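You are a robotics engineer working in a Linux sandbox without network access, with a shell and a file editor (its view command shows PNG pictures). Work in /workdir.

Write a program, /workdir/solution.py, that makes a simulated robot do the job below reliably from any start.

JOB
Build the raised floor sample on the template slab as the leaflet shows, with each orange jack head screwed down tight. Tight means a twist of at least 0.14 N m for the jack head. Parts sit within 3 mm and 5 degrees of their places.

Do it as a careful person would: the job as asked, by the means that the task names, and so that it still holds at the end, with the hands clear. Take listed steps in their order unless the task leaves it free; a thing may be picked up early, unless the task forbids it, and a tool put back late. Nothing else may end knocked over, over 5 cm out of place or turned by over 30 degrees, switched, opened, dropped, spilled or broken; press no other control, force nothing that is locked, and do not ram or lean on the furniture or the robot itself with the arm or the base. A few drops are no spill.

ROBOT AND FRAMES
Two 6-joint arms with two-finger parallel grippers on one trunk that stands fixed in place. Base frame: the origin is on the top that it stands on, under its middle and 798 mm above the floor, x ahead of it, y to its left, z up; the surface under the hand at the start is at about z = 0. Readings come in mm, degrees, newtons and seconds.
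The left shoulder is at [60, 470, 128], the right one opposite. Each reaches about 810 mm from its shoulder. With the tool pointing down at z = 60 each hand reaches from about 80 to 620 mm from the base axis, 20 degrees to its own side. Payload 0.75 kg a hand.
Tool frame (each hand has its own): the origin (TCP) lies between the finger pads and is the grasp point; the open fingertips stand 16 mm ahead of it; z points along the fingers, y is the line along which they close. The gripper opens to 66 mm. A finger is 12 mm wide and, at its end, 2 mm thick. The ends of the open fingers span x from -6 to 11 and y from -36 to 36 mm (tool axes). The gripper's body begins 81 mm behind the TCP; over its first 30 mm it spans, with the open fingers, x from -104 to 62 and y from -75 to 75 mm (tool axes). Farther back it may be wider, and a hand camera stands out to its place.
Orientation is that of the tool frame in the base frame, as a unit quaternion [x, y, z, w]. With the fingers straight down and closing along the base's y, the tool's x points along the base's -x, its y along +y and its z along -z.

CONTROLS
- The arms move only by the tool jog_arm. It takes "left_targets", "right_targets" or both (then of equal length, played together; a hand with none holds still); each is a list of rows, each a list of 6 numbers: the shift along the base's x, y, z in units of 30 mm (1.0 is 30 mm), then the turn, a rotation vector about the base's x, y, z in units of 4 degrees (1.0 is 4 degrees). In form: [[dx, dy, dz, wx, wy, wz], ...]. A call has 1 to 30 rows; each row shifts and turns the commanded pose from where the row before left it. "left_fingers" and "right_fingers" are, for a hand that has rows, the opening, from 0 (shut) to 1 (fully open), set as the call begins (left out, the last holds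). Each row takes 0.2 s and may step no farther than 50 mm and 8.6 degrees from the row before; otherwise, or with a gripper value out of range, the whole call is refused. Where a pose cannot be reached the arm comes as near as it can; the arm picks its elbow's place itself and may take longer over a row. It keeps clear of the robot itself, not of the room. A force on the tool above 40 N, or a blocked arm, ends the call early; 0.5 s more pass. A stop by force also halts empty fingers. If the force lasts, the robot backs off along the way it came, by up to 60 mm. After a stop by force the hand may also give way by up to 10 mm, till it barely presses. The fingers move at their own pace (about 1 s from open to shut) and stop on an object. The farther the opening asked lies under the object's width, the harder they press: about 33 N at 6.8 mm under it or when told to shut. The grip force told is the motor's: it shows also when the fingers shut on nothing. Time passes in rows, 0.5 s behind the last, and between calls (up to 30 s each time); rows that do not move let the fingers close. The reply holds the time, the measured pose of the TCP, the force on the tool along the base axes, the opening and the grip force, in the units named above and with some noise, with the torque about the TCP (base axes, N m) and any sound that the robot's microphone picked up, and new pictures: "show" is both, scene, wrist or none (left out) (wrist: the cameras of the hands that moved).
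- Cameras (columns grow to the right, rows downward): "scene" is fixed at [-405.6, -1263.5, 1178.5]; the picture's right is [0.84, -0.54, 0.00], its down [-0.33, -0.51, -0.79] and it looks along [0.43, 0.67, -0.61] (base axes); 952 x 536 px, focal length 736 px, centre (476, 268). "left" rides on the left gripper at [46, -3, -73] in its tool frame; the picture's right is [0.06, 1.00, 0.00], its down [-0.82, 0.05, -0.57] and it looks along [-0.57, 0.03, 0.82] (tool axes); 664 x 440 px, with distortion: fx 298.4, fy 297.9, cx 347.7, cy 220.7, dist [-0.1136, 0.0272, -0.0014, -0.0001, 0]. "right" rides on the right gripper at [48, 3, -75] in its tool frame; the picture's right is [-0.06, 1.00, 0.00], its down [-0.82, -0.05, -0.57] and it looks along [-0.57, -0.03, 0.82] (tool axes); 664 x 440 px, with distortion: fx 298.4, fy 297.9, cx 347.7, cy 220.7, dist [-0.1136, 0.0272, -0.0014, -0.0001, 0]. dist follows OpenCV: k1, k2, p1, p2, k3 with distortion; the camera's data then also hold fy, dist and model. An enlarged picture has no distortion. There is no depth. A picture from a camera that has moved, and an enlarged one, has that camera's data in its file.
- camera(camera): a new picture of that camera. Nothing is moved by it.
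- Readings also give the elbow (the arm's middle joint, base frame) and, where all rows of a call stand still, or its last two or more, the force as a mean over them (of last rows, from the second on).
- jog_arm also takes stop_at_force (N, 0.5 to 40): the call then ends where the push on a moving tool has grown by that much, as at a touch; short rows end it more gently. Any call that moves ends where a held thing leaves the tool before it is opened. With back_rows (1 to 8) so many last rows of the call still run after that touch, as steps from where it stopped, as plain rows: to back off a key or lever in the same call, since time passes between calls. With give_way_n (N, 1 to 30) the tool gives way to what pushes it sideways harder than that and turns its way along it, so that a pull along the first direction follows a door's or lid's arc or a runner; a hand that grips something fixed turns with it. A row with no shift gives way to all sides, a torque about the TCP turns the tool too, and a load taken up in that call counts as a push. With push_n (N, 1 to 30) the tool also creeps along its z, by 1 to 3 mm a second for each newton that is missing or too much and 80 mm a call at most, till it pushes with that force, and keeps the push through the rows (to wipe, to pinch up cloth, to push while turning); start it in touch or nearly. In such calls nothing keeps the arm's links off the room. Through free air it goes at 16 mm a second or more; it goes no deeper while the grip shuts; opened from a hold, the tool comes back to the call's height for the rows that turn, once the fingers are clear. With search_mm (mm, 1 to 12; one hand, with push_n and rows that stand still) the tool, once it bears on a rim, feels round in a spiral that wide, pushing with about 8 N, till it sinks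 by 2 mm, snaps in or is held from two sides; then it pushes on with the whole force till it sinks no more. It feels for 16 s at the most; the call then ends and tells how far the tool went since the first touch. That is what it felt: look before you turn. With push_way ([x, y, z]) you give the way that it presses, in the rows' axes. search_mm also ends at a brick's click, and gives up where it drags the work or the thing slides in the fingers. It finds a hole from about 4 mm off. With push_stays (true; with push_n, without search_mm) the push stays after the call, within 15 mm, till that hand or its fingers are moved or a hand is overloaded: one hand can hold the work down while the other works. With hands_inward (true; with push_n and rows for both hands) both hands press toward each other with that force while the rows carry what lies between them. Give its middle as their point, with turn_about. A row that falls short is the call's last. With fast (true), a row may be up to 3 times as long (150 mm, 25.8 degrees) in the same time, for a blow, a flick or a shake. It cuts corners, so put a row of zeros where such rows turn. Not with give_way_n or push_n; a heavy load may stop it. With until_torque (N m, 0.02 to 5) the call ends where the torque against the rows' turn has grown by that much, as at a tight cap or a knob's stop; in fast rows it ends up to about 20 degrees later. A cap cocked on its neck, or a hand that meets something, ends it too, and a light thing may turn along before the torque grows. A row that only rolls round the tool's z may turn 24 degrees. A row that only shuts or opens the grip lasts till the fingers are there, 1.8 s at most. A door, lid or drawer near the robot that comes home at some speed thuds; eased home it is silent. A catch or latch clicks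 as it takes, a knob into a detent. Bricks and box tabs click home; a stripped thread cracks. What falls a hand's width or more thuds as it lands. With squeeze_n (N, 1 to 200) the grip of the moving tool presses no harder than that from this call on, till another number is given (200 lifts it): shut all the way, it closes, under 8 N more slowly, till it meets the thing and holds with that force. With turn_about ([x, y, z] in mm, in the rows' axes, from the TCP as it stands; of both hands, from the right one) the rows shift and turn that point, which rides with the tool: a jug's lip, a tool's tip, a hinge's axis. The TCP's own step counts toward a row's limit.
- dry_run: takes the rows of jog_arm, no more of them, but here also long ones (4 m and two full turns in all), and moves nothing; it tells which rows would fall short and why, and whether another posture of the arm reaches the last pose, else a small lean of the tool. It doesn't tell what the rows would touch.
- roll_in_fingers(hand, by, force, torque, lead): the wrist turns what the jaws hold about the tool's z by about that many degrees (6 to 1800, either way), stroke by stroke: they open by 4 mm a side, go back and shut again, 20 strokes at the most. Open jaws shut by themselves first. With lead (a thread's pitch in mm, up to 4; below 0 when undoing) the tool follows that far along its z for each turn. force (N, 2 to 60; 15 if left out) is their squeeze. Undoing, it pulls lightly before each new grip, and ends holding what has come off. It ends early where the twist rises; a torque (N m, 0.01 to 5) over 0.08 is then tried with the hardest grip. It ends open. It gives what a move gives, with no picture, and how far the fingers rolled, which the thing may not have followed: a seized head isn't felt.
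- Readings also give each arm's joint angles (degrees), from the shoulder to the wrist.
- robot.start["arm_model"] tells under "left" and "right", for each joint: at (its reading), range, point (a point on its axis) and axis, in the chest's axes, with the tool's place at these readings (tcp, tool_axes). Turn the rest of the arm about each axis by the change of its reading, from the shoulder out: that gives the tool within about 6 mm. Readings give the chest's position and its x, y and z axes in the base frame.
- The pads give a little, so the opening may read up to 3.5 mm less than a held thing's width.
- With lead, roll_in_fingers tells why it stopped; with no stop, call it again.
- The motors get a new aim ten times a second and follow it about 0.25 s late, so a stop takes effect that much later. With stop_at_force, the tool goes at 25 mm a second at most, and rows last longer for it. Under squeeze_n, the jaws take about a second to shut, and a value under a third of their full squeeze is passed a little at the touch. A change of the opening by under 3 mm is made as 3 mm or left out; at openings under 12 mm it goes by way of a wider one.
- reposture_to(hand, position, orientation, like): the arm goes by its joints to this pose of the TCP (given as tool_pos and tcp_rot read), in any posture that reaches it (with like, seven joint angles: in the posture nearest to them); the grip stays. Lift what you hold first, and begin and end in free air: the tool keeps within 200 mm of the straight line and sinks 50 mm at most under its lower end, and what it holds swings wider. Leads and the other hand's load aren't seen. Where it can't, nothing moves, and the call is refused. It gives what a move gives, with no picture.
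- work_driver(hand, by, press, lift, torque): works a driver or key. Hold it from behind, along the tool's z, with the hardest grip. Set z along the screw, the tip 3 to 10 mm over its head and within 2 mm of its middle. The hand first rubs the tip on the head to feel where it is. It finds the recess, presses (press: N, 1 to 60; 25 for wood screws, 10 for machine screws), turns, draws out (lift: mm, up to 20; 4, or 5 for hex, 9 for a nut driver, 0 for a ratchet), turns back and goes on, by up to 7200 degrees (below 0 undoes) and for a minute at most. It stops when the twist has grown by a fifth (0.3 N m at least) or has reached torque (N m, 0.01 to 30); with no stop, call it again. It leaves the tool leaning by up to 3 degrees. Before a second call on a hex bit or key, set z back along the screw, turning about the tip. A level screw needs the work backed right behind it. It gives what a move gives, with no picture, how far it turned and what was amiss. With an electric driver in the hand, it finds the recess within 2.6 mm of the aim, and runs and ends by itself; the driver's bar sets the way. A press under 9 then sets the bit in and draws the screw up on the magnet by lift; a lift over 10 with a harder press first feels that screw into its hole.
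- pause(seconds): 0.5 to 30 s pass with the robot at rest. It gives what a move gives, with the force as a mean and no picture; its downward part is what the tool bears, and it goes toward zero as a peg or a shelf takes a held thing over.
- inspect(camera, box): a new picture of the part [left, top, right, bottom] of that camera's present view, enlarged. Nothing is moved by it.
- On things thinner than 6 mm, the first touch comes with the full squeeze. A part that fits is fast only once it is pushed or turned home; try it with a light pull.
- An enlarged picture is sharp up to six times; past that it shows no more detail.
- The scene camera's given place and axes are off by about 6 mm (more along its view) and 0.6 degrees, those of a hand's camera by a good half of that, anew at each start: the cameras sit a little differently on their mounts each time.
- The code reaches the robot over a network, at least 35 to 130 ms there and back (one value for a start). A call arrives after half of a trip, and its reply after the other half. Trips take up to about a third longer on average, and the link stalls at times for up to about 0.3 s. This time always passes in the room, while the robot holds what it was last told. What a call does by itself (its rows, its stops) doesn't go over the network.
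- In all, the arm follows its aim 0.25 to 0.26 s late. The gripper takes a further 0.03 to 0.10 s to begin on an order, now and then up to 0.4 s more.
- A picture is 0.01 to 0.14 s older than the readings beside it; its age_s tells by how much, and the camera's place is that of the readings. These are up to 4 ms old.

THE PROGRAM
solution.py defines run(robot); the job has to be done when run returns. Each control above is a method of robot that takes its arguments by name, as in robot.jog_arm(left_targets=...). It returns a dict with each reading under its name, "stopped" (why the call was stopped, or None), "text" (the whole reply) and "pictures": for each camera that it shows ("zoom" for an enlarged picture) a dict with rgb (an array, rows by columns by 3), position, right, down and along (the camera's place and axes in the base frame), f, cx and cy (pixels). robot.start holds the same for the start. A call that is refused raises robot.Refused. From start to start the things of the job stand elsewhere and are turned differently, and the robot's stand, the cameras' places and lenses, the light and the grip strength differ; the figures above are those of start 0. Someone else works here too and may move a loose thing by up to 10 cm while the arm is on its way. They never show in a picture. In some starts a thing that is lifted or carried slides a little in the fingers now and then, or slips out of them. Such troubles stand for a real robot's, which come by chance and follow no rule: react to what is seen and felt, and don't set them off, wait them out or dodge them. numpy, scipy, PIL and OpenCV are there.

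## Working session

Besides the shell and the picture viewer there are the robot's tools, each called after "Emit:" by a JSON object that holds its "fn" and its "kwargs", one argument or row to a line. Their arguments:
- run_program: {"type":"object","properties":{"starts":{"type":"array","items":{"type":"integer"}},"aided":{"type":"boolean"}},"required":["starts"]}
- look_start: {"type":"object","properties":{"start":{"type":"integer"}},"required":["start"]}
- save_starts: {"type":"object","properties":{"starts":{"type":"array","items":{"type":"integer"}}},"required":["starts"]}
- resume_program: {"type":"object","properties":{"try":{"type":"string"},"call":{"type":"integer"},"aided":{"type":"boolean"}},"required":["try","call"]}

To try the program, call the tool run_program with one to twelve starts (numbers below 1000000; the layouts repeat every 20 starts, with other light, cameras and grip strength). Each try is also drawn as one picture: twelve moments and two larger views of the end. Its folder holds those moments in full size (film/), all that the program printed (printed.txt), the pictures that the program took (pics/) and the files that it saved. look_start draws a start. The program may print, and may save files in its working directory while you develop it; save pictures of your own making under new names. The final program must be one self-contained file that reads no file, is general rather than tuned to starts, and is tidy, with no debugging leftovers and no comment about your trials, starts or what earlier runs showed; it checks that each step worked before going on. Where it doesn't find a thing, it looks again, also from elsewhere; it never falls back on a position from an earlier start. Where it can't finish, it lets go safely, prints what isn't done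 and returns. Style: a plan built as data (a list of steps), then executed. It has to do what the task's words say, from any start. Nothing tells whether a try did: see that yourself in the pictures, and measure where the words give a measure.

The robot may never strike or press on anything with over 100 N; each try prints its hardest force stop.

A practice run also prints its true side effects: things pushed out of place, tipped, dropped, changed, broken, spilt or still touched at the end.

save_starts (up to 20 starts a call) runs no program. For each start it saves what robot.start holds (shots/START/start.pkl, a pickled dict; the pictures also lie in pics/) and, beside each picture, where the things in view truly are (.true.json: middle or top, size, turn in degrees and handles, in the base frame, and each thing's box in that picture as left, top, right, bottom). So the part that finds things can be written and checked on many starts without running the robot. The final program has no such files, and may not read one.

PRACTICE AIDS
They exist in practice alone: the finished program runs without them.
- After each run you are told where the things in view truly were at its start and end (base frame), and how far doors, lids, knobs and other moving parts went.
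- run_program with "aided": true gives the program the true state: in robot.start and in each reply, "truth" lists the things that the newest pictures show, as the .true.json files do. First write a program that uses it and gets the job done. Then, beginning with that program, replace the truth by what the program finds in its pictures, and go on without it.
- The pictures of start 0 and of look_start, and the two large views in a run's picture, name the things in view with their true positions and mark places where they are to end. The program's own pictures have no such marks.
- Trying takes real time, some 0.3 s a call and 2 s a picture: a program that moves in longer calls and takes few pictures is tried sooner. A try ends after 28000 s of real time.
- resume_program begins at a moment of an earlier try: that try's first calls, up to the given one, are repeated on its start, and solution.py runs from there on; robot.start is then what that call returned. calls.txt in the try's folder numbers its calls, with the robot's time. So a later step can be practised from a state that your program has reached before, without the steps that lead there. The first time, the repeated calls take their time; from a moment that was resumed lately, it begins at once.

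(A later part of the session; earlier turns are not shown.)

Emit:
{"fn": "run_program", "kwargs": {
  "starts": [61,62,64,65,66,68,69,70,72,74,77,78]
}}

```text
start 61: the program ran to its end; ended at 1195 s after 748 calls; force stops 0; side effects: none; picture: runs/017_start61/film.png
truly, at the start (base frame, mm): jack foot middle [501.0, 315.0, 29.0], turned -93.0 degrees; jack foot middle [545.0, -363.0, 29.0], turned -123.0 degrees; jack foot middle [285.0, 255.0, 29.0], turned -90.0 degrees; jack foot middle [285.0, -315.0, 29.0], turned -90.0 degrees; pine batten middle [350.0, -225.0, 31.0], turned 0.0 degrees; drilled floorboard middle [530.0, -140.0, 17.0], turned 0.0 degrees; pine batten middle [350.0, 165.0, 31.0], turned 0.0 degrees; drilled floorboard middle [530.0, 80.0, 17.0], turned 0.0 degrees; jack head middle [305.0, 460.0, 26.0], turned -20.0 degrees; jack head middle [411.0, -306.0, 35.0], turned -23.0 degrees; jack head middle [382.0, 226.0, 35.0], turned 81.0 degrees; jack head middle [280.0, -440.0, 35.0], turned 126.0 degrees; template slab middle [345.0, -30.0, 22.0], turned -90.0 degrees; teal work board middle [495.0, -30.0, 5.0], turned -90.0 degrees; leaflet middle [684.0, -30.0, 142.0], turned -90.0 degrees
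truly, at the end (base frame, mm): jack foot middle [284.0, 65.0, 49.0], turned 179.0 degrees; jack foot middle [284.0, -125.0, 49.0], turned -1.0 degrees; jack foot middle [404.0, 65.0, 49.0], turned -91.0 degrees; jack foot middle [404.0, -125.0, 49.0], turned -1.0 degrees; pine batten middle [405.0, -30.0, 106.0], turned -90.0 degrees; drilled floorboard middle [344.0, -58.0, 121.0], turned -90.0 degrees; pine batten middle [285.0, -31.0, 106.0], turned -90.0 degrees; drilled floorboard middle [344.0, -2.0, 121.0], turned 90.0 degrees; jack head middle [284.0, 65.0, 75.0], turned -49.0 degrees; jack head middle [284.0, -125.0, 75.0], turned 7.0 degrees; jack head middle [404.0, 65.0, 75.0], turned 52.0 degrees
the left arm stopped: out of reach

start 62: the program ran to its end; ended at 1101 s after 748 calls; force stops 0; side effects: none; picture: runs/017_start62/film.png
truly, at the start (base frame, mm): jack foot middle [377.0, 240.0, 29.0], turned -52.0 degrees; jack foot middle [395.0, -367.0, 29.0], turned -179.0 degrees; jack foot middle [386.0, 331.0, 29.0], turned 101.0 degrees; jack foot middle [524.0, -315.0, 29.0], turned 152.0 degrees; pine batten middle [350.0, -225.0, 31.0], turned 0.0 degrees; drilled floorboard middle [530.0, -140.0, 17.0], turned 0.0 degrees; pine batten middle [350.0, 165.0, 31.0], turned 0.0 degrees; drilled floorboard middle [527.0, 165.0, 17.0], turned 7.0 degrees; jack head middle [489.0, -457.0, 35.0], turned -89.0 degrees; jack head middle [282.0, 371.0, 35.0], turned 136.0 degrees; jack head middle [316.0, -371.0, 35.0], turned 169.0 degrees; template slab middle [345.0, -30.0, 22.0], turned -90.0 degrees; teal work board middle [495.0, -30.0, 5.0], turned -90.0 degrees; leaflet middle [684.0, -30.0, 142.0], turned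 -90.0 degrees
truly, at the end (base frame, mm): jack foot middle [285.0, 66.0, 49.0], turned -90.0 degrees; jack foot middle [405.0, -124.0, 49.0], turned -90.0 degrees; jack foot middle [405.0, 66.0, 49.0], turned 0.0 degrees; jack foot middle [285.0, -124.0, 49.0], turned -90.0 degrees; pine batten middle [404.0, -29.0, 106.0], turned 90.0 degrees; drilled floorboard middle [344.0, -58.0, 121.0], turned -90.0 degrees; pine batten middle [285.0, -29.0, 106.0], turned -90.0 degrees; drilled floorboard middle [344.0, 0.0, 121.0], turned 90.0 degrees; jack head middle [285.0, 66.0, 75.0], turned -119.0 degrees; jack head middle [405.0, -124.0, 75.0], turned 30.0 degrees; jack head middle [405.0, 66.0, 75.0], turned 136.0 degrees; jack head middle [285.0, -124.0, 75.0], turned -132.0 degrees

start 64: the program ran to its end; ended at 1092 s after 736 calls; force stops 0; side effects: none; picture: runs/017_start64/film.png
truly, at the start (base frame, mm): jack foot middle [478.0, 251.0, 29.0], turned -89.0 degrees; jack foot middle [368.0, -293.0, 29.0], turned -95.0 degrees; jack foot middle [285.0, 255.0, 29.0], turned -90.0 degrees; jack foot middle [269.0, -317.0, 29.0], turned 134.0 degrees; pine batten middle [350.0, -225.0, 31.0], turned 0.0 degrees; drilled floorboard middle [530.0, -140.0, 17.0], turned 0.0 degrees; pine batten middle [350.0, 165.0, 31.0], turned 0.0 degrees; drilled floorboard middle [530.0, 80.0, 17.0], turned 0.0 degrees; jack head middle [507.0, 348.0, 35.0], turned 38.0 degrees; jack head middle [513.0, -370.0, 35.0], turned 81.0 degrees; jack head middle [400.0, 262.0, 35.0], turned -162.0 degrees; jack head middle [320.0, -411.0, 35.0], turned 25.0 degrees; template slab middle [345.0, -30.0, 22.0], turned -90.0 degrees; teal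 work board middle [495.0, -30.0, 5.0], turned -90.0 degrees; leaflet middle [684.0, -30.0, 142.0], turned -90.0 degrees
truly, at the end (base frame, mm): jack foot middle [405.0, 66.0, 49.0], turned 180.0 degrees; jack foot middle [405.0, -124.0, 49.0], turned 0.0 degrees; jack foot middle [285.0, 65.0, 49.0], turned -91.0 degrees; jack foot middle [284.0, -125.0, 49.0], turned 179.0 degrees; pine batten middle [405.0, -29.0, 106.0], turned 90.0 degrees; drilled floorboard middle [345.0, -57.0, 121.0], turned -90.0 degrees; pine batten middle [285.0, -29.0, 106.0], turned -90.0 degrees; drilled floorboard middle [346.0, -1.0, 121.0], turned 90.0 degrees; jack head middle [285.0, 65.0, 75.0], turned 8.0 degrees; jack head middle [284.0, -125.0, 75.0], turned 140.0 degrees; jack head middle [405.0, 66.0, 75.0], turned 139.0 degrees; jack head middle [405.0, -124.0, 75.0], turned 176.0 degrees

start 65: the program ran to its end; ended at 1099 s after 742 calls; force stops 0; side effects: none; picture: runs/017_start65/film.png
truly, at the start (base frame, mm): jack foot middle [379.0, 471.0, 20.0], turned -108.0 degrees; jack foot middle [445.0, -454.0, 29.0], turned -102.0 degrees; jack foot middle [537.0, 260.0, 29.0], turned 108.0 degrees; jack foot middle [305.0, -429.0, 29.0], turned -97.0 degrees; pine batten middle [302.0, -230.0, 31.0], turned 7.0 degrees; drilled floorboard middle [530.0, -140.0, 17.0], turned 0.0 degrees; pine batten middle [350.0, 165.0, 31.0], turned 0.0 degrees; drilled floorboard middle [530.0, 80.0, 17.0], turned 0.0 degrees; jack head middle [405.0, 278.0, 35.0], turned -107.0 degrees; jack head middle [288.0, -327.0, 35.0], turned 63.0 degrees; jack head middle [519.0, 346.0, 35.0], turned -12.0 degrees; jack head middle [553.0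, -320.0, 35.0], turned -142.0 degrees; template slab middle [345.0, -30.0, 22.0], turned -90.0 degrees; teal work board middle [495.0, -30.0, 5.0], turned -90.0 degrees; leaflet middle [684.0, -30.0, 142.0], turned -90.0 degrees
truly, at the end (base frame, mm): jack foot middle [285.0, 66.0, 49.0], turned 180.0 degrees; jack foot middle [405.0, -124.0, 49.0], turned 0.0 degrees; jack foot middle [404.0, 66.0, 49.0], turned 0.0 degrees; jack foot middle [285.0, -124.0, 49.0], turned 0.0 degrees; pine batten middle [405.0, -28.0, 106.0], turned 90.0 degrees; drilled floorboard middle [345.0, -57.0, 121.0], turned -90.0 degrees; pine batten middle [285.0, -28.0, 106.0], turned -90.0 degrees; drilled floorboard middle [345.0, 1.0, 121.0], turned 90.0 degrees; jack head middle [404.0, 66.0, 75.0], turned 131.0 degrees; jack head middle [285.0, -124.0, 75.0], turned 92.0 degrees; jack head middle [285.0, 66.0, 75.0], turned -105.0 degrees; jack head middle [405.0, -124.0, 75.0], turned 5.0 degrees

start 66: the program ran to its end; ended at 1131 s after 762 calls; force stops 0; side effects: none; picture: runs/017_start66/film.png
truly, at the start (base frame, mm): jack foot middle [307.0, 284.0, 29.0], turned 12.0 degrees; jack foot middle [405.0, -343.0, 29.0], turned -117.0 degrees; jack foot middle [317.0, 390.0, 29.0], turned 89.0 degrees; jack foot middle [515.0, -361.0, 29.0], turned 35.0 degrees; pine batten middle [286.0, -204.0, 31.0], turned -179.0 degrees; drilled floorboard middle [530.0, -140.0, 17.0], turned 0.0 degrees; pine batten middle [350.0, 165.0, 31.0], turned 0.0 degrees; drilled floorboard middle [530.0, 80.0, 17.0], turned 0.0 degrees; jack head middle [494.0, 359.0, 35.0], turned -5.0 degrees; jack head middle [272.0, -305.0, 35.0], turned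 -160.0 degrees; jack head middle [527.0, 234.0, 35.0], turned 66.0 degrees; jack head middle [306.0, -423.0, 35.0], turned 76.0 degrees; template slab middle [345.0, -30.0, 22.0], turned -90.0 degrees; teal work board middle [495.0, -30.0, 5.0], turned -90.0 degrees; leaflet middle [684.0, -30.0, 142.0], turned -90.0 degrees; spirit level middle [680.0, -565.0, 26.0], turned 0.0 degrees
truly, at the end (base frame, mm): jack foot middle [284.0, 66.0, 49.0], turned -90.0 degrees; jack foot middle [404.0, -124.0, 49.0], turned -1.0 degrees; jack foot middle [404.0, 65.0, 49.0], turned 90.0 degrees; jack foot middle [285.0, -124.0, 49.0], turned 180.0 degrees; pine batten middle [404.0, -29.0, 106.0], turned -90.0 degrees; drilled floorboard middle [344.0, -57.0, 121.0], turned -90.0 degrees; pine batten middle [284.0, -28.0, 106.0], turned -90.0 degrees; drilled floorboard middle [344.0, -1.0, 121.0], turned 89.0 degrees; jack head middle [404.0, 65.0, 75.0], turned -95.0 degrees; jack head middle [285.0, -124.0, 75.0], turned -161.0 degrees; jack head middle [284.0, 66.0, 75.0], turned 36.0 degrees

start 68: the program ran to its end; ended at 1086 s after 726 calls; force stops 0; side effects: none; picture: runs/017_start68/film.png
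truly, at the start (base frame, mm): jack foot middle [315.0, 468.0, 20.0], turned -148.0 degrees; jack foot middle [499.0, -390.0, 29.0], turned -15.0 degrees; jack foot middle [281.0, 266.0, 29.0], turned 31.0 degrees; jack foot middle [307.0, -333.0, 29.0], turned -72.0 degrees; pine batten middle [350.0, -225.0, 31.0], turned 0.0 degrees; drilled floorboard middle [530.0, -140.0, 17.0], turned 0.0 degrees; pine batten middle [307.0, 177.0, 31.0], turned 179.0 degrees; drilled floorboard middle [530.0, 80.0, 17.0], turned 0.0 degrees; jack head middle [397.0, -290.0, 35.0], turned -18.0 degrees; jack head middle [519.0, 243.0, 35.0], turned -17.0 degrees; jack head middle [322.0, -457.0, 35.0], turned 160.0 degrees; template slab middle [345.0, -30.0, 22.0], turned -90.0 degrees; teal work board middle [495.0, -30.0, 5.0], turned -90.0 degrees; leaflet middle [684.0, -30.0, 142.0], turned -90.0 degrees
truly, at the end (base frame, mm): jack foot middle [285.0, 66.0, 49.0], turned 90.0 degrees; jack foot middle [285.0, -124.0, 49.0], turned 0.0 degrees; jack foot middle [404.0, 66.0, 49.0], turned -1.0 degrees; jack foot middle [404.0, -124.0, 49.0], turned -1.0 degrees; pine batten middle [405.0, -29.0, 106.0], turned 90.0 degrees; drilled floorboard middle [345.0, -57.0, 121.0], turned -90.0 degrees; pine batten middle [285.0, -28.0, 106.0], turned -90.0 degrees; drilled floorboard middle [345.0, 1.0, 121.0], turned 90.0 degrees; jack head middle [404.0, 66.0, 75.0], turned 171.0 degrees; jack head middle [285.0, -124.0, 75.0], turned 12.0 degrees; jack head middle [285.0, 66.0, 75.0], turned -48.0 degrees; jack head middle [404.0, -124.0, 75.0], turned 129.0 degrees

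start 69: the program ran to its end; ended at 1270 s after 815 calls; force stops 0; side effects: none; picture: runs/017_start69/film.png
truly, at the start (base frame, mm): jack foot middle [293.0, 250.0, 29.0], turned -90.0 degrees; jack foot middle [439.0, -444.0, 29.0], turned -168.0 degrees; jack foot middle [503.0, 446.0, 20.0], turned -168.0 degrees; jack foot middle [322.0, -311.0, 29.0], turned 93.0 degrees; pine batten middle [350.0, -225.0, 31.0], turned 0.0 degrees; drilled floorboard middle [530.0, -140.0, 17.0], turned 0.0 degrees; pine batten middle [350.0, 165.0, 31.0], turned 0.0 degrees; drilled floorboard middle [530.0, 80.0, 17.0], turned 0.0 degrees; jack head middle [303.0, 365.0, 35.0], turned 74.0 degrees; jack head middle [529.0, -335.0, 35.0], turned -146.0 degrees; jack head middle [491.0, 262.0, 35.0], turned -111.0 degrees; jack head middle [298.0, -447.0, 35.0], turned 83.0 degrees; template slab middle [345.0, -30.0, 22.0], turned -90.0 degrees; teal work board middle [495.0, -30.0, 5.0], turned -90.0 degrees; leaflet middle [684.0, -30.0, 142.0], turned -90.0 degrees
truly, at the end (base frame, mm): jack foot middle [405.0, 65.0, 49.0], turned -90.0 degrees; jack foot middle [405.0, -125.0, 49.0], turned -90.0 degrees; jack foot middle [285.0, 65.0, 49.0], turned 90.0 degrees; jack foot middle [285.0, -125.0, 49.0], turned 180.0 degrees; pine batten middle [405.0, -30.0, 106.0], turned 89.0 degrees; drilled floorboard middle [346.0, -58.0, 121.0], turned -91.0 degrees; pine batten middle [285.0, -29.0, 106.0], turned -90.0 degrees; drilled floorboard middle [346.0, -1.0, 121.0], turned 89.0 degrees; jack head middle [405.0, 65.0, 75.0], turned 73.0 degrees; jack head middle [405.0, -125.0, 75.0], turned -26.0 degrees; jack head middle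 [285.0, 65.0, 75.0], turned -171.0 degrees; jack head middle [285.0, -125.0, 75.0], turned -157.0 degrees
the left camera didn't see the slab or the fingers well enough
no hand can take the batten
the fingers met something
the fingers met something
the fingers met something
the fingers met something

start 70: the program ran to its end; ended at 1260 s after 830 calls; force stops 0; side effects: none; picture: runs/017_start70/film.png
truly, at the start (base frame, mm): jack foot middle [491.0, 258.0, 29.0], turned -35.0 degrees; jack foot middle [433.0, -375.0, 29.0], turned -37.0 degrees; jack foot middle [499.0, 379.0, 29.0], turned -54.0 degrees; jack foot middle [269.0, -333.0, 29.0], turned 180.0 degrees; pine batten middle [350.0, -225.0, 31.0], turned 0.0 degrees; drilled floorboard middle [530.0, -140.0, 17.0], turned 0.0 degrees; pine batten middle [350.0, 165.0, 31.0], turned 0.0 degrees; drilled floorboard middle [530.0, 80.0, 17.0], turned 0.0 degrees; jack head middle [302.0, 272.0, 35.0], turned 39.0 degrees; jack head middle [409.0, -490.0, 25.0], turned -36.0 degrees; jack head middle [367.0, 471.0, 26.0], turned 166.0 degrees; jack head middle [291.0, -452.0, 35.0], turned 25.0 degrees; template slab middle [345.0, -30.0, 22.0], turned -90.0 degrees; teal work board middle [495.0, -30.0, 5.0], turned -90.0 degrees; leaflet middle [684.0, -30.0, 142.0], turned -90.0 degrees
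truly, at the end (base frame, mm): jack foot middle [404.0, 66.0, 49.0], turned -90.0 degrees; jack foot middle [284.0, -124.0, 49.0], turned 89.0 degrees; jack foot middle [284.0, 66.0, 49.0], turned -91.0 degrees; jack foot middle [404.0, -124.0, 49.0], turned -180.0 degrees; pine batten middle [403.0, -29.0, 106.0], turned 90.0 degrees; drilled floorboard middle [343.0, -57.0, 121.0], turned -90.0 degrees; pine batten middle [283.0, -29.0, 106.0], turned -90.0 degrees; drilled floorboard middle [343.0, 0.0, 121.0], turned 90.0 degrees; jack head middle [404.0, 66.0, 75.0], turned -52.0 degrees; jack head middle [284.0, -124.0, 75.0], turned 94.0 degrees; jack head middle [284.0, 66.0, 75.0], turned -167.0 degrees; jack head middle [404.0, -124.0, 75.0], turned -158.0 degrees
the left arm stopped: stopped in row 5 (left hand): the held thing left the tool; the commanded pose is now the measured one

start 72: the program ran to its end; ended at 662 s after 330 calls; force stops 0; side effects: none; picture: runs/017_start72/film.png
truly, at the start (base frame, mm): jack foot middle [490.0, 193.0, 29.0], turned 179.0 degrees; jack foot middle [418.0, -406.0, 29.0], turned 31.0 degrees; jack foot middle [530.0, 276.0, 29.0], turned -1.0 degrees; jack foot middle [266.0, -403.0, 29.0], turned -149.0 degrees; pine batten middle [350.0, -275.0, 31.0], turned 0.0 degrees; drilled floorboard middle [530.0, -190.0, 17.0], turned 0.0 degrees; pine batten middle [350.0, 115.0, 31.0], turned 0.0 degrees; drilled floorboard middle [530.0, 30.0, 17.0], turned 0.0 degrees; jack head middle [444.0, 300.0, 35.0], turned -15.0 degrees; jack head middle [523.0, -439.0, 35.0], turned -92.0 degrees; jack head middle [323.0, 323.0, 35.0], turned 64.0 degrees; jack head middle [279.0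, -509.0, 35.0], turned 76.0 degrees; template slab middle [345.0, -80.0, 22.0], turned -90.0 degrees; teal work board middle [495.0, -80.0, 5.0], turned -90.0 degrees; leaflet middle [684.0, -80.0, 142.0], turned -90.0 degrees
truly, at the end (base frame, mm): jack foot middle [490.0, 193.0, 29.0], turned 179.0 degrees; jack foot middle [418.0, -406.0, 29.0], turned 31.0 degrees; jack foot middle [530.0, 276.0, 29.0], turned -1.0 degrees; jack foot middle [266.0, -403.0, 29.0], turned -149.0 degrees; pine batten middle [350.0, -275.0, 31.0], turned 0.0 degrees; drilled floorboard middle [530.0, -190.0, 17.0], turned 0.0 degrees; pine batten middle [350.0, 115.0, 31.0], turned 0.0 degrees; drilled floorboard middle [530.0, 30.0, 17.0], turned 0.0 degrees; jack head middle [444.0, 300.0, 35.0], turned -15.0 degrees; jack head middle [523.0, -439.0, 35.0], turned -92.0 degrees; jack head middle [323.0, 323.0, 35.0], turned 64.0 degrees; jack head middle [279.0, -509.0, 35.0], turned 76.0 degrees
the left camera didn't see the slab or the fingers well enough
the left camera didn't see the slab or the fingers well enough
the left camera didn't see the slab or the fingers well enough
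the left camera didn't see the slab or the fingers well enough
the left camera didn't see the slab or the fingers well enough
the left camera didn't see the slab or the fingers well enough
the left camera didn't see the slab or the fingers well enough
the left camera didn't see the slab or the fingers well enough
the left camera didn't see the slab or the fingers well enough
Not done: gauge slab; set jack foot at (60, 95); set jack foot at (-60, 95); set jack foot at (60, -95); set jack foot at (-60, -95); set jack head at (60, -95); screw jack head at (60, -95); set jack head at (-60, -95); screw jack head at (-60, -95); set jack head at (60, 95); screw jack head at (60, 95); set jack head at (-60, 95); screw jack head at (-60, 95); set batten at (60, 0); set batten at (-60, 0); set floorboard at (0, 28.5); set floorboard at (0, -28.5); check floorboard at (0, 28.5)

start 74: the program ran to its end; ended at 1192 s after 837 calls; force stops 0; side effects: none; picture: runs/017_start74/film.png
truly, at the start (base frame, mm): jack foot middle [530.0, 310.0, 29.0], turned 104.0 degrees; jack foot middle [550.0, -320.0, 29.0], turned -138.0 degrees; jack foot middle [285.0, 255.0, 29.0], turned -90.0 degrees; jack foot middle [316.0, -368.0, 29.0], turned 150.0 degrees; pine batten middle [350.0, -225.0, 31.0], turned 0.0 degrees; drilled floorboard middle [530.0, -140.0, 17.0], turned 0.0 degrees; pine batten middle [350.0, 165.0, 31.0], turned 0.0 degrees; drilled floorboard middle [530.0, 80.0, 17.0], turned 0.0 degrees; jack head middle [406.0, 395.0, 35.0], turned -78.0 degrees; jack head middle [423.0, -446.0, 35.0], turned -4.0 degrees; jack head middle [370.0, 250.0, 35.0], turned 117.0 degrees; jack head middle [325.0, -499.0, 25.0], turned -104.0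 degrees; template slab middle [345.0, -30.0, 22.0], turned -90.0 degrees; teal work board middle [495.0, -30.0, 5.0], turned -90.0 degrees; leaflet middle [684.0, -30.0, 142.0], turned -90.0 degrees
truly, at the end (base frame, mm): jack foot middle [404.0, 65.0, 49.0], turned -1.0 degrees; jack foot middle [404.0, -125.0, 49.0], turned -1.0 degrees; jack foot middle [284.0, 65.0, 49.0], turned -91.0 degrees; jack foot middle [284.0, -125.0, 49.0], turned -91.0 degrees; pine batten middle [404.0, -29.0, 106.0], turned -90.0 degrees; drilled floorboard middle [344.0, -59.0, 121.0], turned 90.0 degrees; pine batten middle [285.0, -30.0, 106.0], turned -90.0 degrees; drilled floorboard middle [344.0, -1.0, 121.0], turned 90.0 degrees; jack head middle [284.0, 65.0, 75.0], turned -111.0 degrees; jack head middle [404.0, 65.0, 75.0], turned 25.0 degrees; jack head middle [284.0, -125.0, 75.0], turned 51.0 degrees
the right arm stopped: stopped in row 5 (right hand): the held thing left the tool; the commanded pose is now the measured one

start 77: the program ran to its end; ended at 1407 s after 1057 calls; force stops 0; side effects: none; picture: runs/017_start77/film.png
truly, at the start (base frame, mm): jack foot middle [299.0, 354.0, 20.0], turned -43.0 degrees; jack foot middle [494.0, -523.0, 29.0], turned 107.0 degrees; jack foot middle [531.0, 356.0, 20.0], turned 101.0 degrees; jack foot middle [428.0, -423.0, 29.0], turned -157.0 degrees; pine batten middle [350.0, -325.0, 31.0], turned 0.0 degrees; drilled floorboard middle [531.0, -268.0, 17.0], turned 169.0 degrees; pine batten middle [350.0, 65.0, 31.0], turned 0.0 degrees; drilled floorboard middle [530.0, -20.0, 17.0], turned 0.0 degrees; jack head middle [507.0, 260.0, 35.0], turned -44.0 degrees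; jack head middle [288.0, -398.0, 35.0], turned -39.0 degrees; jack head middle [336.0, 175.0, 35.0], turned -108.0 degrees; jack head middle [333.0, -532.0, 35.0], turned 36.0 degrees; template slab middle [345.0, -130.0, 22.0], turned -90.0 degrees; teal work board middle [495.0, -130.0, 5.0], turned -90.0 degrees; leaflet middle [684.0, -130.0, 142.0], turned -90.0 degrees
truly, at the end (base frame, mm): jack foot middle [285.0, -35.0, 49.0], turned 0.0 degrees; jack foot middle [404.0, -226.0, 49.0], turned 180.0 degrees; jack foot middle [405.0, -36.0, 49.0], turned -1.0 degrees; jack foot middle [284.0, -224.0, 49.0], turned -90.0 degrees; pine batten middle [405.0, -130.0, 106.0], turned 90.0 degrees; drilled floorboard middle [345.0, -101.0, 121.0], turned -90.0 degrees; pine batten middle [285.0, -130.0, 106.0], turned 90.0 degrees; drilled floorboard middle [344.0, -159.0, 121.0], turned -90.0 degrees; jack head middle [285.0, -35.0, 75.0], turned -42.0 degrees; jack head middle [404.0, -226.0, 75.0], turned 50.0 degrees; jack head middle [405.0, -36.0, 75.0], turned -138.0 degrees; jack head middle [284.0, -224.0, 75.0], turned 27.0 degrees; template slab middle [344.0, -130.0, 22.0], turned -90.0 degrees
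the jack foot doesn't go into its seat
the jack head doesn't go into its seat
the jack head doesn't go into its seat
no hand can take the floorboard
no hand can take the floorboard
no hand can take the floorboard
no hand can take the floorboard
no hand can take the floorboard
no hand can take the floorboard
no hand can take the floorboard
no hand can take the floorboard
no hand can take the floorboard
no hand can take the floorboard
Not done: check floorboard at (0, 28.5)

start 78: the program ran to its end; ended at 1169 s after 790 calls; force stops 0; side effects: none; picture: runs/017_start78/film.png
truly, at the start (base frame, mm): jack foot middle [463.0, 261.0, 29.0], turned -114.0 degrees; jack foot middle [499.0, -315.0, 29.0], turned 124.0 degrees; jack foot middle [363.0, 254.0, 29.0], turned -125.0 degrees; jack foot middle [500.0, -413.0, 29.0], turned -1.0 degrees; pine batten middle [350.0, -225.0, 31.0], turned 0.0 degrees; drilled floorboard middle [530.0, -140.0, 17.0], turned 0.0 degrees; pine batten middle [350.0, 165.0, 31.0], turned 0.0 degrees; drilled floorboard middle [530.0, 80.0, 17.0], turned 0.0 degrees; jack head middle [375.0, 427.0, 25.0], turned 16.0 degrees; jack head middle [297.0, -343.0, 35.0], turned 131.0 degrees; jack head middle [449.0, 387.0, 35.0], turned -6.0 degrees; jack head middle [297.0, -440.0, 35.0], turned -171.0 degrees; template slab middle [345.0, -30.0, 22.0], turned -90.0 degrees; teal work board middle [495.0, -30.0, 5.0], turned -90.0 degrees; leaflet middle [684.0, -30.0, 142.0], turned -90.0 degrees
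truly, at the end (base frame, mm): jack foot middle [404.0, 65.0, 49.0], turned -180.0 degrees; jack foot middle [284.0, -124.0, 49.0], turned 180.0 degrees; jack foot middle [284.0, 66.0, 49.0], turned -180.0 degrees; jack foot middle [404.0, -125.0, 49.0], turned 90.0 degrees; pine batten middle [403.0, -31.0, 106.0], turned -90.0 degrees; drilled floorboard middle [343.0, -59.0, 121.0], turned -90.0 degrees; pine batten middle [284.0, -30.0, 106.0], turned -90.0 degrees; drilled floorboard middle [344.0, -2.0, 121.0], turned 90.0 degrees; jack head middle [284.0, 66.0, 75.0], turned -68.0 degrees; jack head middle [284.0, -124.0, 75.0], turned 160.0 degrees; jack head middle [404.0, 65.0, 75.0], turned -97.0 degrees
the left arm stopped: out of reach
the left arm stopped: out of reach
the left arm stopped: out of reach
```

```bash
cd /workdir; wc -l src/*; ls runs | tail -30; cat nt.sh; cat mk.sh; cat build.sh
```

```text
   99 src/a_geom.py
  103 src/b_solid.py
  102 src/c_parts.py
  176 src/d_fit.py
  144 src/d_search.py
  297 src/e_arm.py
  113 src/f_site.py
  175 src/g_plan.py
  437 src/h_job.py
 1646 total
009_start4
010_start4
011_start4
012_start4
013_start20
013_start21
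013_start22
013_start24
014_start40
014_start43
014_start47
014_start51
014_start52
014_start53
014_start55
014_start58
015_start47
016_start47
017_start61
017_start62
017_start64
017_start65
017_start66
017_start68
017_start69
017_start70
017_start72
017_start74
017_start77
017_start78
#!/bin/sh
# nt.sh run [width] : filtered notes
grep -v '! inspect' runs/$1/notes.txt | sed 's/jack //g; s/ w[0-9]*\]/]/; s/  */ /g' | cut -c1-${2:-200}
#!/bin/sh
# mk.sh [extra.py ...] -> solution.py (program + dev harness)
./build.sh; cat lib.py devtail.py "$@" > solution.py; python3 -c "import ast;ast.parse(open('solution.py').read())"
#!/bin/bash
cd /workdir; cat src/*.py > lib.py
```

```bash
cd /workdir; cat src/a_geom.py src/b_solid.py src/c_parts.py
```

```text
"""Builds the raised floor sample: feet into the slab, heads into the feet, battens, floorboards.

The hand cameras do the measuring. Solid models of the parts are fitted to the edges in their
pictures; the slab serves as the gauge against which each arm's readings are corrected.
Lengths are in mm, angles in degrees, poses are 4 x 4 matrices in the base frame.
"""
import itertools
from dataclasses import dataclass

import cv2
import numpy as np
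from scipy import ndimage
from scipy.optimize import least_squares, linear_sum_assignment
from scipy.spatial import ConvexHull
from scipy.spatial.transform import Rotation


class Mishap(Exception):
    """A step did not go as it should; it may be tried again."""


# ---------------------------------------------------------------- poses

UP = np.array([0.0, 0.0, 1.0])


def rot(vector):
    """Rotation matrix of a rotation vector in degrees."""
    return cv2.Rodrigues(np.radians(np.array(vector, float)))[0]


def rotvec(matrix):
    return np.degrees(Rotation.from_matrix(matrix[:3, :3]).as_rotvec())


def pose(position=(0, 0, 0), rotation=np.eye(3)):
    result = np.eye(4)
    result[:3, :3], result[:3, 3] = rotation, position
    return result


def flat(x, y, z, yaw=0.0):
    return pose((x, y, z), rot((0, 0, yaw)))


def inv(T):
    return pose(-T[:3, :3].T @ T[:3, 3], T[:3, :3].T)


def apply(T, points):
    return np.asarray(points, float) @ T[:3, :3].T + T[:3, 3]


def shifted(T, offset):
    return pose(T[:3, 3] + offset, T[:3, :3])


def raised(T, height):
    return shifted(T, UP * height)


def motion(step, pivot):
    """The shift step[:3] together with the turn step[3:] about the pivot."""
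    R = rot(step[3:])
    return pose(pivot + step[:3] - R @ pivot, R)


def nudged(T, step):
    return motion(step, T[:3, 3]) @ T


def difference(A, B):
    """The shift and the turn that lead from pose B to pose A."""
    return np.r_[A[:3, 3] - B[:3, 3], rotvec(A[:3, :3] @ B[:3, :3].T)]


def norm(vector):
    return float(np.linalg.norm(vector))


def unit(vectors):
    return vectors / np.maximum(np.linalg.norm(vectors, axis=-1, keepdims=True), 1e-9)


def heading_of(vector):
    return float(np.degrees(np.arctan2(vector[1], vector[0])))


def yaw_of(T):
    return heading_of(T[:, 0])


def tilt_of(T):
    return float(np.degrees(np.arccos(np.clip(T[2, 2], -1, 1))))


def wrap(angle, period=360.0):
    return (angle + period / 2) % period - period / 2


# ---------------------------------------------------------------- solid models

PINE, CONCRETE, TEAL, BENCH, ORANGE, WALNUT, BLACK, HOLE, FINGER, UNKNOWN = range(10)
COLOURS = np.array([(205, 168, 112), (150, 142, 135), (75, 115, 110), (140, 80, 45), (215, 85, 40),
                    (145, 88, 52), (42, 41, 43), (28, 20, 12), (36, 33, 32), (100, 100, 100)], float)


class Block:
    """A convex solid, given by its corners."""

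    def __init__(self, corners, material, edges=True):
        self.corners = corners = np.asarray(corners, float)
        hull = ConvexHull(corners)
        planes = np.unique(hull.equations.round(5) + 0.0, axis=0)
        self.normals, self.offsets, self.material = planes[:, :3], planes[:, 3], material
        self.centre = (corners.min(0) + corners.max(0)) / 2
        self.radius = np.linalg.norm(corners - self.centre, axis=1).max()
        on = np.abs(corners @ self.normals.T + self.offsets) < 0.01
        self.lines = [(corners[i], corners[j]) for i, j in itertools.combinations(hull.vertices, 2)
                      if edges and (on[i] & on[j]).sum() >= 2]

    def hit(self, eye, rays):
        """Distance along each ray to the surface (inf for a miss), and the normal there."""
        slope = rays @ self.normals.T
        t = -(self.normals @ eye + self.offsets) / np.where(np.abs(slope) < 1e-9, 1e-9, slope)
        enter = np.where(slope <= -1e-9, t, -np.inf)
        near, far = enter.max(1), np.where(slope > -1e-9, t, np.inf).min(1)
        return np.where((near < far) & (near > 0), near, np.inf), self.normals[enter.argmax(1)]

    def outline(self, eye, pitch):
        return [line_samples(a, b, eye, pitch) for a, b in self.lines]


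class Round:
    """An upright cylinder."""

    def __init__(self, x, y, r, z0, z1, material, edges=True):
        self.axis, self.r, self.z, self.material, self.edges = np.array([x, y], float), r, (z0, z1), material, edges
        self.centre, self.radius = np.array([x, y, (z0 + z1) / 2]), np.hypot(r, (z1 - z0) / 2)
        self.corners = np.array([(x + r * np.cos(a), y + r * np.sin(a), z) for a in np.arange(16) * np.pi / 8
                                 for z in self.z])

    def hit(self, eye, rays):
        o, d = eye[:2] - self.axis, rays[:, :2]
        a, b = np.maximum((d * d).sum(1), 1e-12), d @ o
        square = b * b - a * (o @ o - self.r ** 2)
        root = np.sqrt(np.maximum(square, 0))
        ends = (np.array(self.z) - eye[2]) / np.where(np.abs(rays[:, 2:]) < 1e-9, 1e-9, rays[:, 2:])
        side, cap = (-b - root) / a, ends.min(1)
        near, far = np.maximum(side, cap), np.minimum((-b + root) / a, ends.max(1))
        radial = np.c_[(o + side[:, None] * d) / self.r, np.zeros(len(d))]
        normal = np.where((side > cap)[:, None], radial, -np.sign(rays[:, 2:]) * UP)
        return np.where((square > 0) & (near < far) & (near > 0), near, np.inf), normal

    def outline(self, eye, pitch):
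        if not self.edges:
            return []
        count = int(np.clip(2 * np.pi * self.r / (pitch * norm(eye - self.centre)), 16, 160))
        angle = np.arange(count) * 2 * np.pi / count
        ring, along = np.c_[np.cos(angle), np.sin(angle)], np.c_[-np.sin(angle), np.cos(angle), np.zeros(count)]
        tall = self.z[1] - self.z[0] > 1
        curves = [(np.c_[self.axis + self.r * ring, np.full(count, z)], along) for z in self.z[0 if tall else 1:]]
        o = eye[:2] - self.axis
        if tall and norm(o) > self.r:
            for side in (-1, 1):
                a = np.arctan2(o[1], o[0]) + side * np.arccos(self.r / norm(o))
                foot = self.axis + self.r * np.array([np.cos(a), np.sin(a)])
                curves.append(line_samples(np.r_[foot, self.z[0]], np.r_[foot, self.z[1]], eye, pitch))
        return curves


def box(x, y, z, material, edges=True):
    return Block(list(itertools.product(x, y, z)), material, edges)


def line_samples(a, b, eye, pitch):
    """Points on a line, evenly spread as seen from the eye, and its direction at each."""
    da, db = norm(a - eye), norm(b - eye)
    count = int(np.clip(norm((a - eye) / da - (b - eye) / db) / pitch + 0.5, 0, 300))
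    s = (np.arange(count) + 0.5) / max(count, 1)
    s = s * da / (s * da + (1 - s) * db)
    return a + s[:, None] * (b - a), np.tile(unit(b - a), (count, 1))


def cast(scene, eye, rays):
    """What each unit ray meets first in a list of (solids, pose): distance, material, normal, list index."""
    depth, material = np.full(len(rays), np.inf), np.full(len(rays), UNKNOWN)
    normal, owner = np.zeros((len(rays), 3)), np.full(len(rays), -1)
    for index, (solids, T) in enumerate(scene):
        local_eye, local_rays = apply(inv(T), eye), rays @ T[:3, :3]
        for solid in solids:
            to = solid.centre - local_eye
            clear = to @ to - solid.radius ** 2
            some = np.flatnonzero(local_rays @ to > np.sqrt(clear)) if clear > 0 else np.arange(len(rays))
            if len(some):
                t, n = solid.hit(local_eye, local_rays[some])
                nearer = t < depth[some]
                some = some[nearer]
                depth[some], material[some], owner[some] = t[nearer], solid.material, index
                normal[some] = n[nearer] @ T[:3, :3].T
    return depth, material, normal, owner


# Each model stands on z = 0 with its long side along x; the slab's origin is the middle of its top.
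POCKETS = [(x, y) for x in (-60.0, 60.0) for y in (-95.0, 95.0)]
POCKET_DEPTH, POCKET_HALF, SLAB_HEIGHT, MAT_HEIGHT = 6.0, 30.65, 26.0, 9.0
FINGERTIP = np.array([4.1, 0.0, 15.7])


def slab_solids(length=138.9, width=103.85):
    xs = np.array([-width, -60 - POCKET_HALF, -60 + POCKET_HALF, 60 - POCKET_HALF, 60 + POCKET_HALF, width])
    ys = np.array([-length, -95 - POCKET_HALF, -95 + POCKET_HALF, 95 - POCKET_HALF, 95 + POCKET_HALF, length])
    z = (-POCKET_DEPTH, 0)
    return ([box((-105, 105), (-140, 140), (-SLAB_HEIGHT, -POCKET_DEPTH), CONCRETE)]
            + [box(x, (-length, length), z, PINE) for x in xs.reshape(3, 2)]
            + [box(x, y, z, PINE) for x in xs[1:5].reshape(2, 2) for y in ys.reshape(3, 2)])


def hole(x, r, z):
    return Round(x, 0, r, z - 0.05, z + 0.02, HOLE)


def finger_wedges(opening, length, margin=0.0):
    """The ends of both fingers in the tool frame, grown by the margin."""
    return [Block([(x, side * (opening / 2 + y), FINGERTIP[2] + margin - back) for back in (0, length)
                   for x in (FINGERTIP[0] - 4.9 - 0.17 * back - margin, FINGERTIP[0] + 4.9 + 0.255 * back + margin)
                   for y in (-margin, 1.85 + 0.265 * back + margin)], FINGER) for side in (-1, 1)]


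def finger_cover(opening, margin=2.0):
    """Solids that cover all that the hand's camera sees of the fingers."""
    return finger_wedges(opening, 84, margin) + [
        Block([(x + margin, side * (opening / 2 + y), z) for y in (-margin, 30)
               for x, z in ((18, -30), (27, -42), (35, -54), (31, -68), (0, -68))], FINGER) for side in (-1, 1)]


@dataclass(eq=False)
class Kind:
    """A kind of thing: how it looks, how it may lie, how it is held and how it joins the others."""
    name: str
    solids: list
    material: int
    symmetry: float             # a turn about its own z that leaves it as it was
    face: float                 # the height of its broadest outline
    tumbles: tuple = ()         # turns that bring it from upright into its other resting poses
    width: float = 0.0          # between the fingers
    hold: float = 0.0           # the height at which it is taken ...
    pad: tuple = (0, 0, 0)      # ... by this point of the fingers
    offsets: tuple = (0,)       # how far from its middle it may be taken
    lean: float = 45.0          # how far the hand may lean over it
    steady: float = 10.0        # the tilt from which it falls back on its base
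    depth: float = 0.0          # how far it slides into its seat
    push: float = 3.5           # the force at which it counts as down
    drop: float = 2.0           # how much of that may be left when the fingers open
    slack: float = 15.0         # how much wider they open then
    sockets: tuple = ((0, 0, 0),)   # its points that come to lie on pegs of the layer below
    pegs: tuple = ()

    def __post_init__(self):
        self.corners = np.vstack([solid.corners for solid in self.solids])
        self.middle = (self.corners.min(0) + self.corners.max(0)) / 2
        self.core = np.vstack([self.middle + 0.35 * (self.corners - self.middle), self.middle])
        self.radius = np.linalg.norm(self.corners - self.middle, axis=1).max()
        self.turns = [flat(0, 0, 0, yaw) for yaw in np.arange(0, 360, self.symmetry)]
        self.round, self.long = self.symmetry < 90, self.symmetry > 90

    def resting(self, tumble=(0, 0, 0), yaw=0.0):
        """Its pose when it lies on z = 0 with its middle over the origin."""
        R = rot((0, 0, yaw)) @ rot(tumble)
        return pose(np.r_[-(R @ self.middle)[:2], -(self.corners @ R[2]).min()], R)

    def like(self, T, other):
        """Of the poses that look the same as T, the one turned most like the other."""
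        R = T[:3, :3].T @ other[:3, :3]
        angle = np.degrees(np.arctan2(R[1, 0] - R[0, 1], R[0, 0] + R[1, 1]))
        return T @ flat(0, 0, 0, angle if self.round else angle - wrap(angle, self.symmetry))


SLAB = Kind("slab", slab_solids(), PINE, symmetry=180, face=SLAB_HEIGHT,
            pegs=tuple((x, y, -POCKET_DEPTH) for x, y in POCKETS))
FOOT = Kind("jack foot", [box((-30, 30), (-30, 30), (0, 4), BLACK), Round(0, 0, 21, 4, 39.8, BLACK),
                          hole(0, 15.2, 39.8)],
            BLACK, symmetry=90, face=10, tumbles=((0, 104, 0),),
            width=41, hold=26, steady=35, depth=POCKET_DEPTH, pegs=((0, 0, 33),))
HEAD = Kind("jack head", [Round(0, 0, 13.3, 1, 20.5, ORANGE), Round(0, 0, 26, 20.5, 34, ORANGE),
                          Round(0, 0, 6, 34, 49, ORANGE)],
            ORANGE, symmetry=30, face=28, tumbles=((0, 57, 0), (0, 90, 0), (0, 138, 0)),
            width=51.5, hold=27, depth=7, drop=2.5, pegs=((0, 0, 34),))
BATTEN = Kind("batten", [box((-125, 125), (-18, 18), (0, 29.6), PINE), hole(-95, 6.75, 29.6), hole(95, 6.75, 29.6),
                         Round(-28.5, 0, 4, 29.6, 42.6, PINE, False), Round(28.5, 0, 4, 29.6, 42.6, PINE, False)],
              PINE, symmetry=180, face=22, tumbles=((90, 0, 0),),
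              width=35.5, hold=17, pad=(2, 0, 4), offsets=(0, -15), lean=30, depth=18, push=7, drop=3,
              sockets=((-95, 0, 0), (95, 0, 0)), pegs=((-28.5, 0, 30), (28.5, 0, 30)))
BOARD = Kind("floorboard", [box((-88, 88), (-27.5, 27.5), (0, 14.6), WALNUT),
                            hole(-60, 4.4, 14.6), hole(60, 4.4, 14.6)],
             WALNUT, symmetry=180, face=12,
             width=54, hold=11, pad=(4, 0, 12), offsets=(0, -15, -30), lean=38, depth=14, push=5, drop=10, slack=7,
             sockets=((-60, 0, 0), (60, 0, 0)))
LAYERS = [SLAB, FOOT, HEAD, BATTEN, BOARD]
THREAD_PITCH, THREAD_LENGTH = 4.0, 12.4

# What the slab lies on and the leaflet that stands behind it, in the slab's frame.
GROUND = [box((-150, 450), (-430, 430), (-35, -26), TEAL), box((-400, 900), (-700, 900), (-60, -35), BENCH, False)]
LEAFLET = [box((243 + 0.4 * z, 440), (-210, 210), (-26, z - 6), UNKNOWN, False) for z in range(0, 260, 20)]
```

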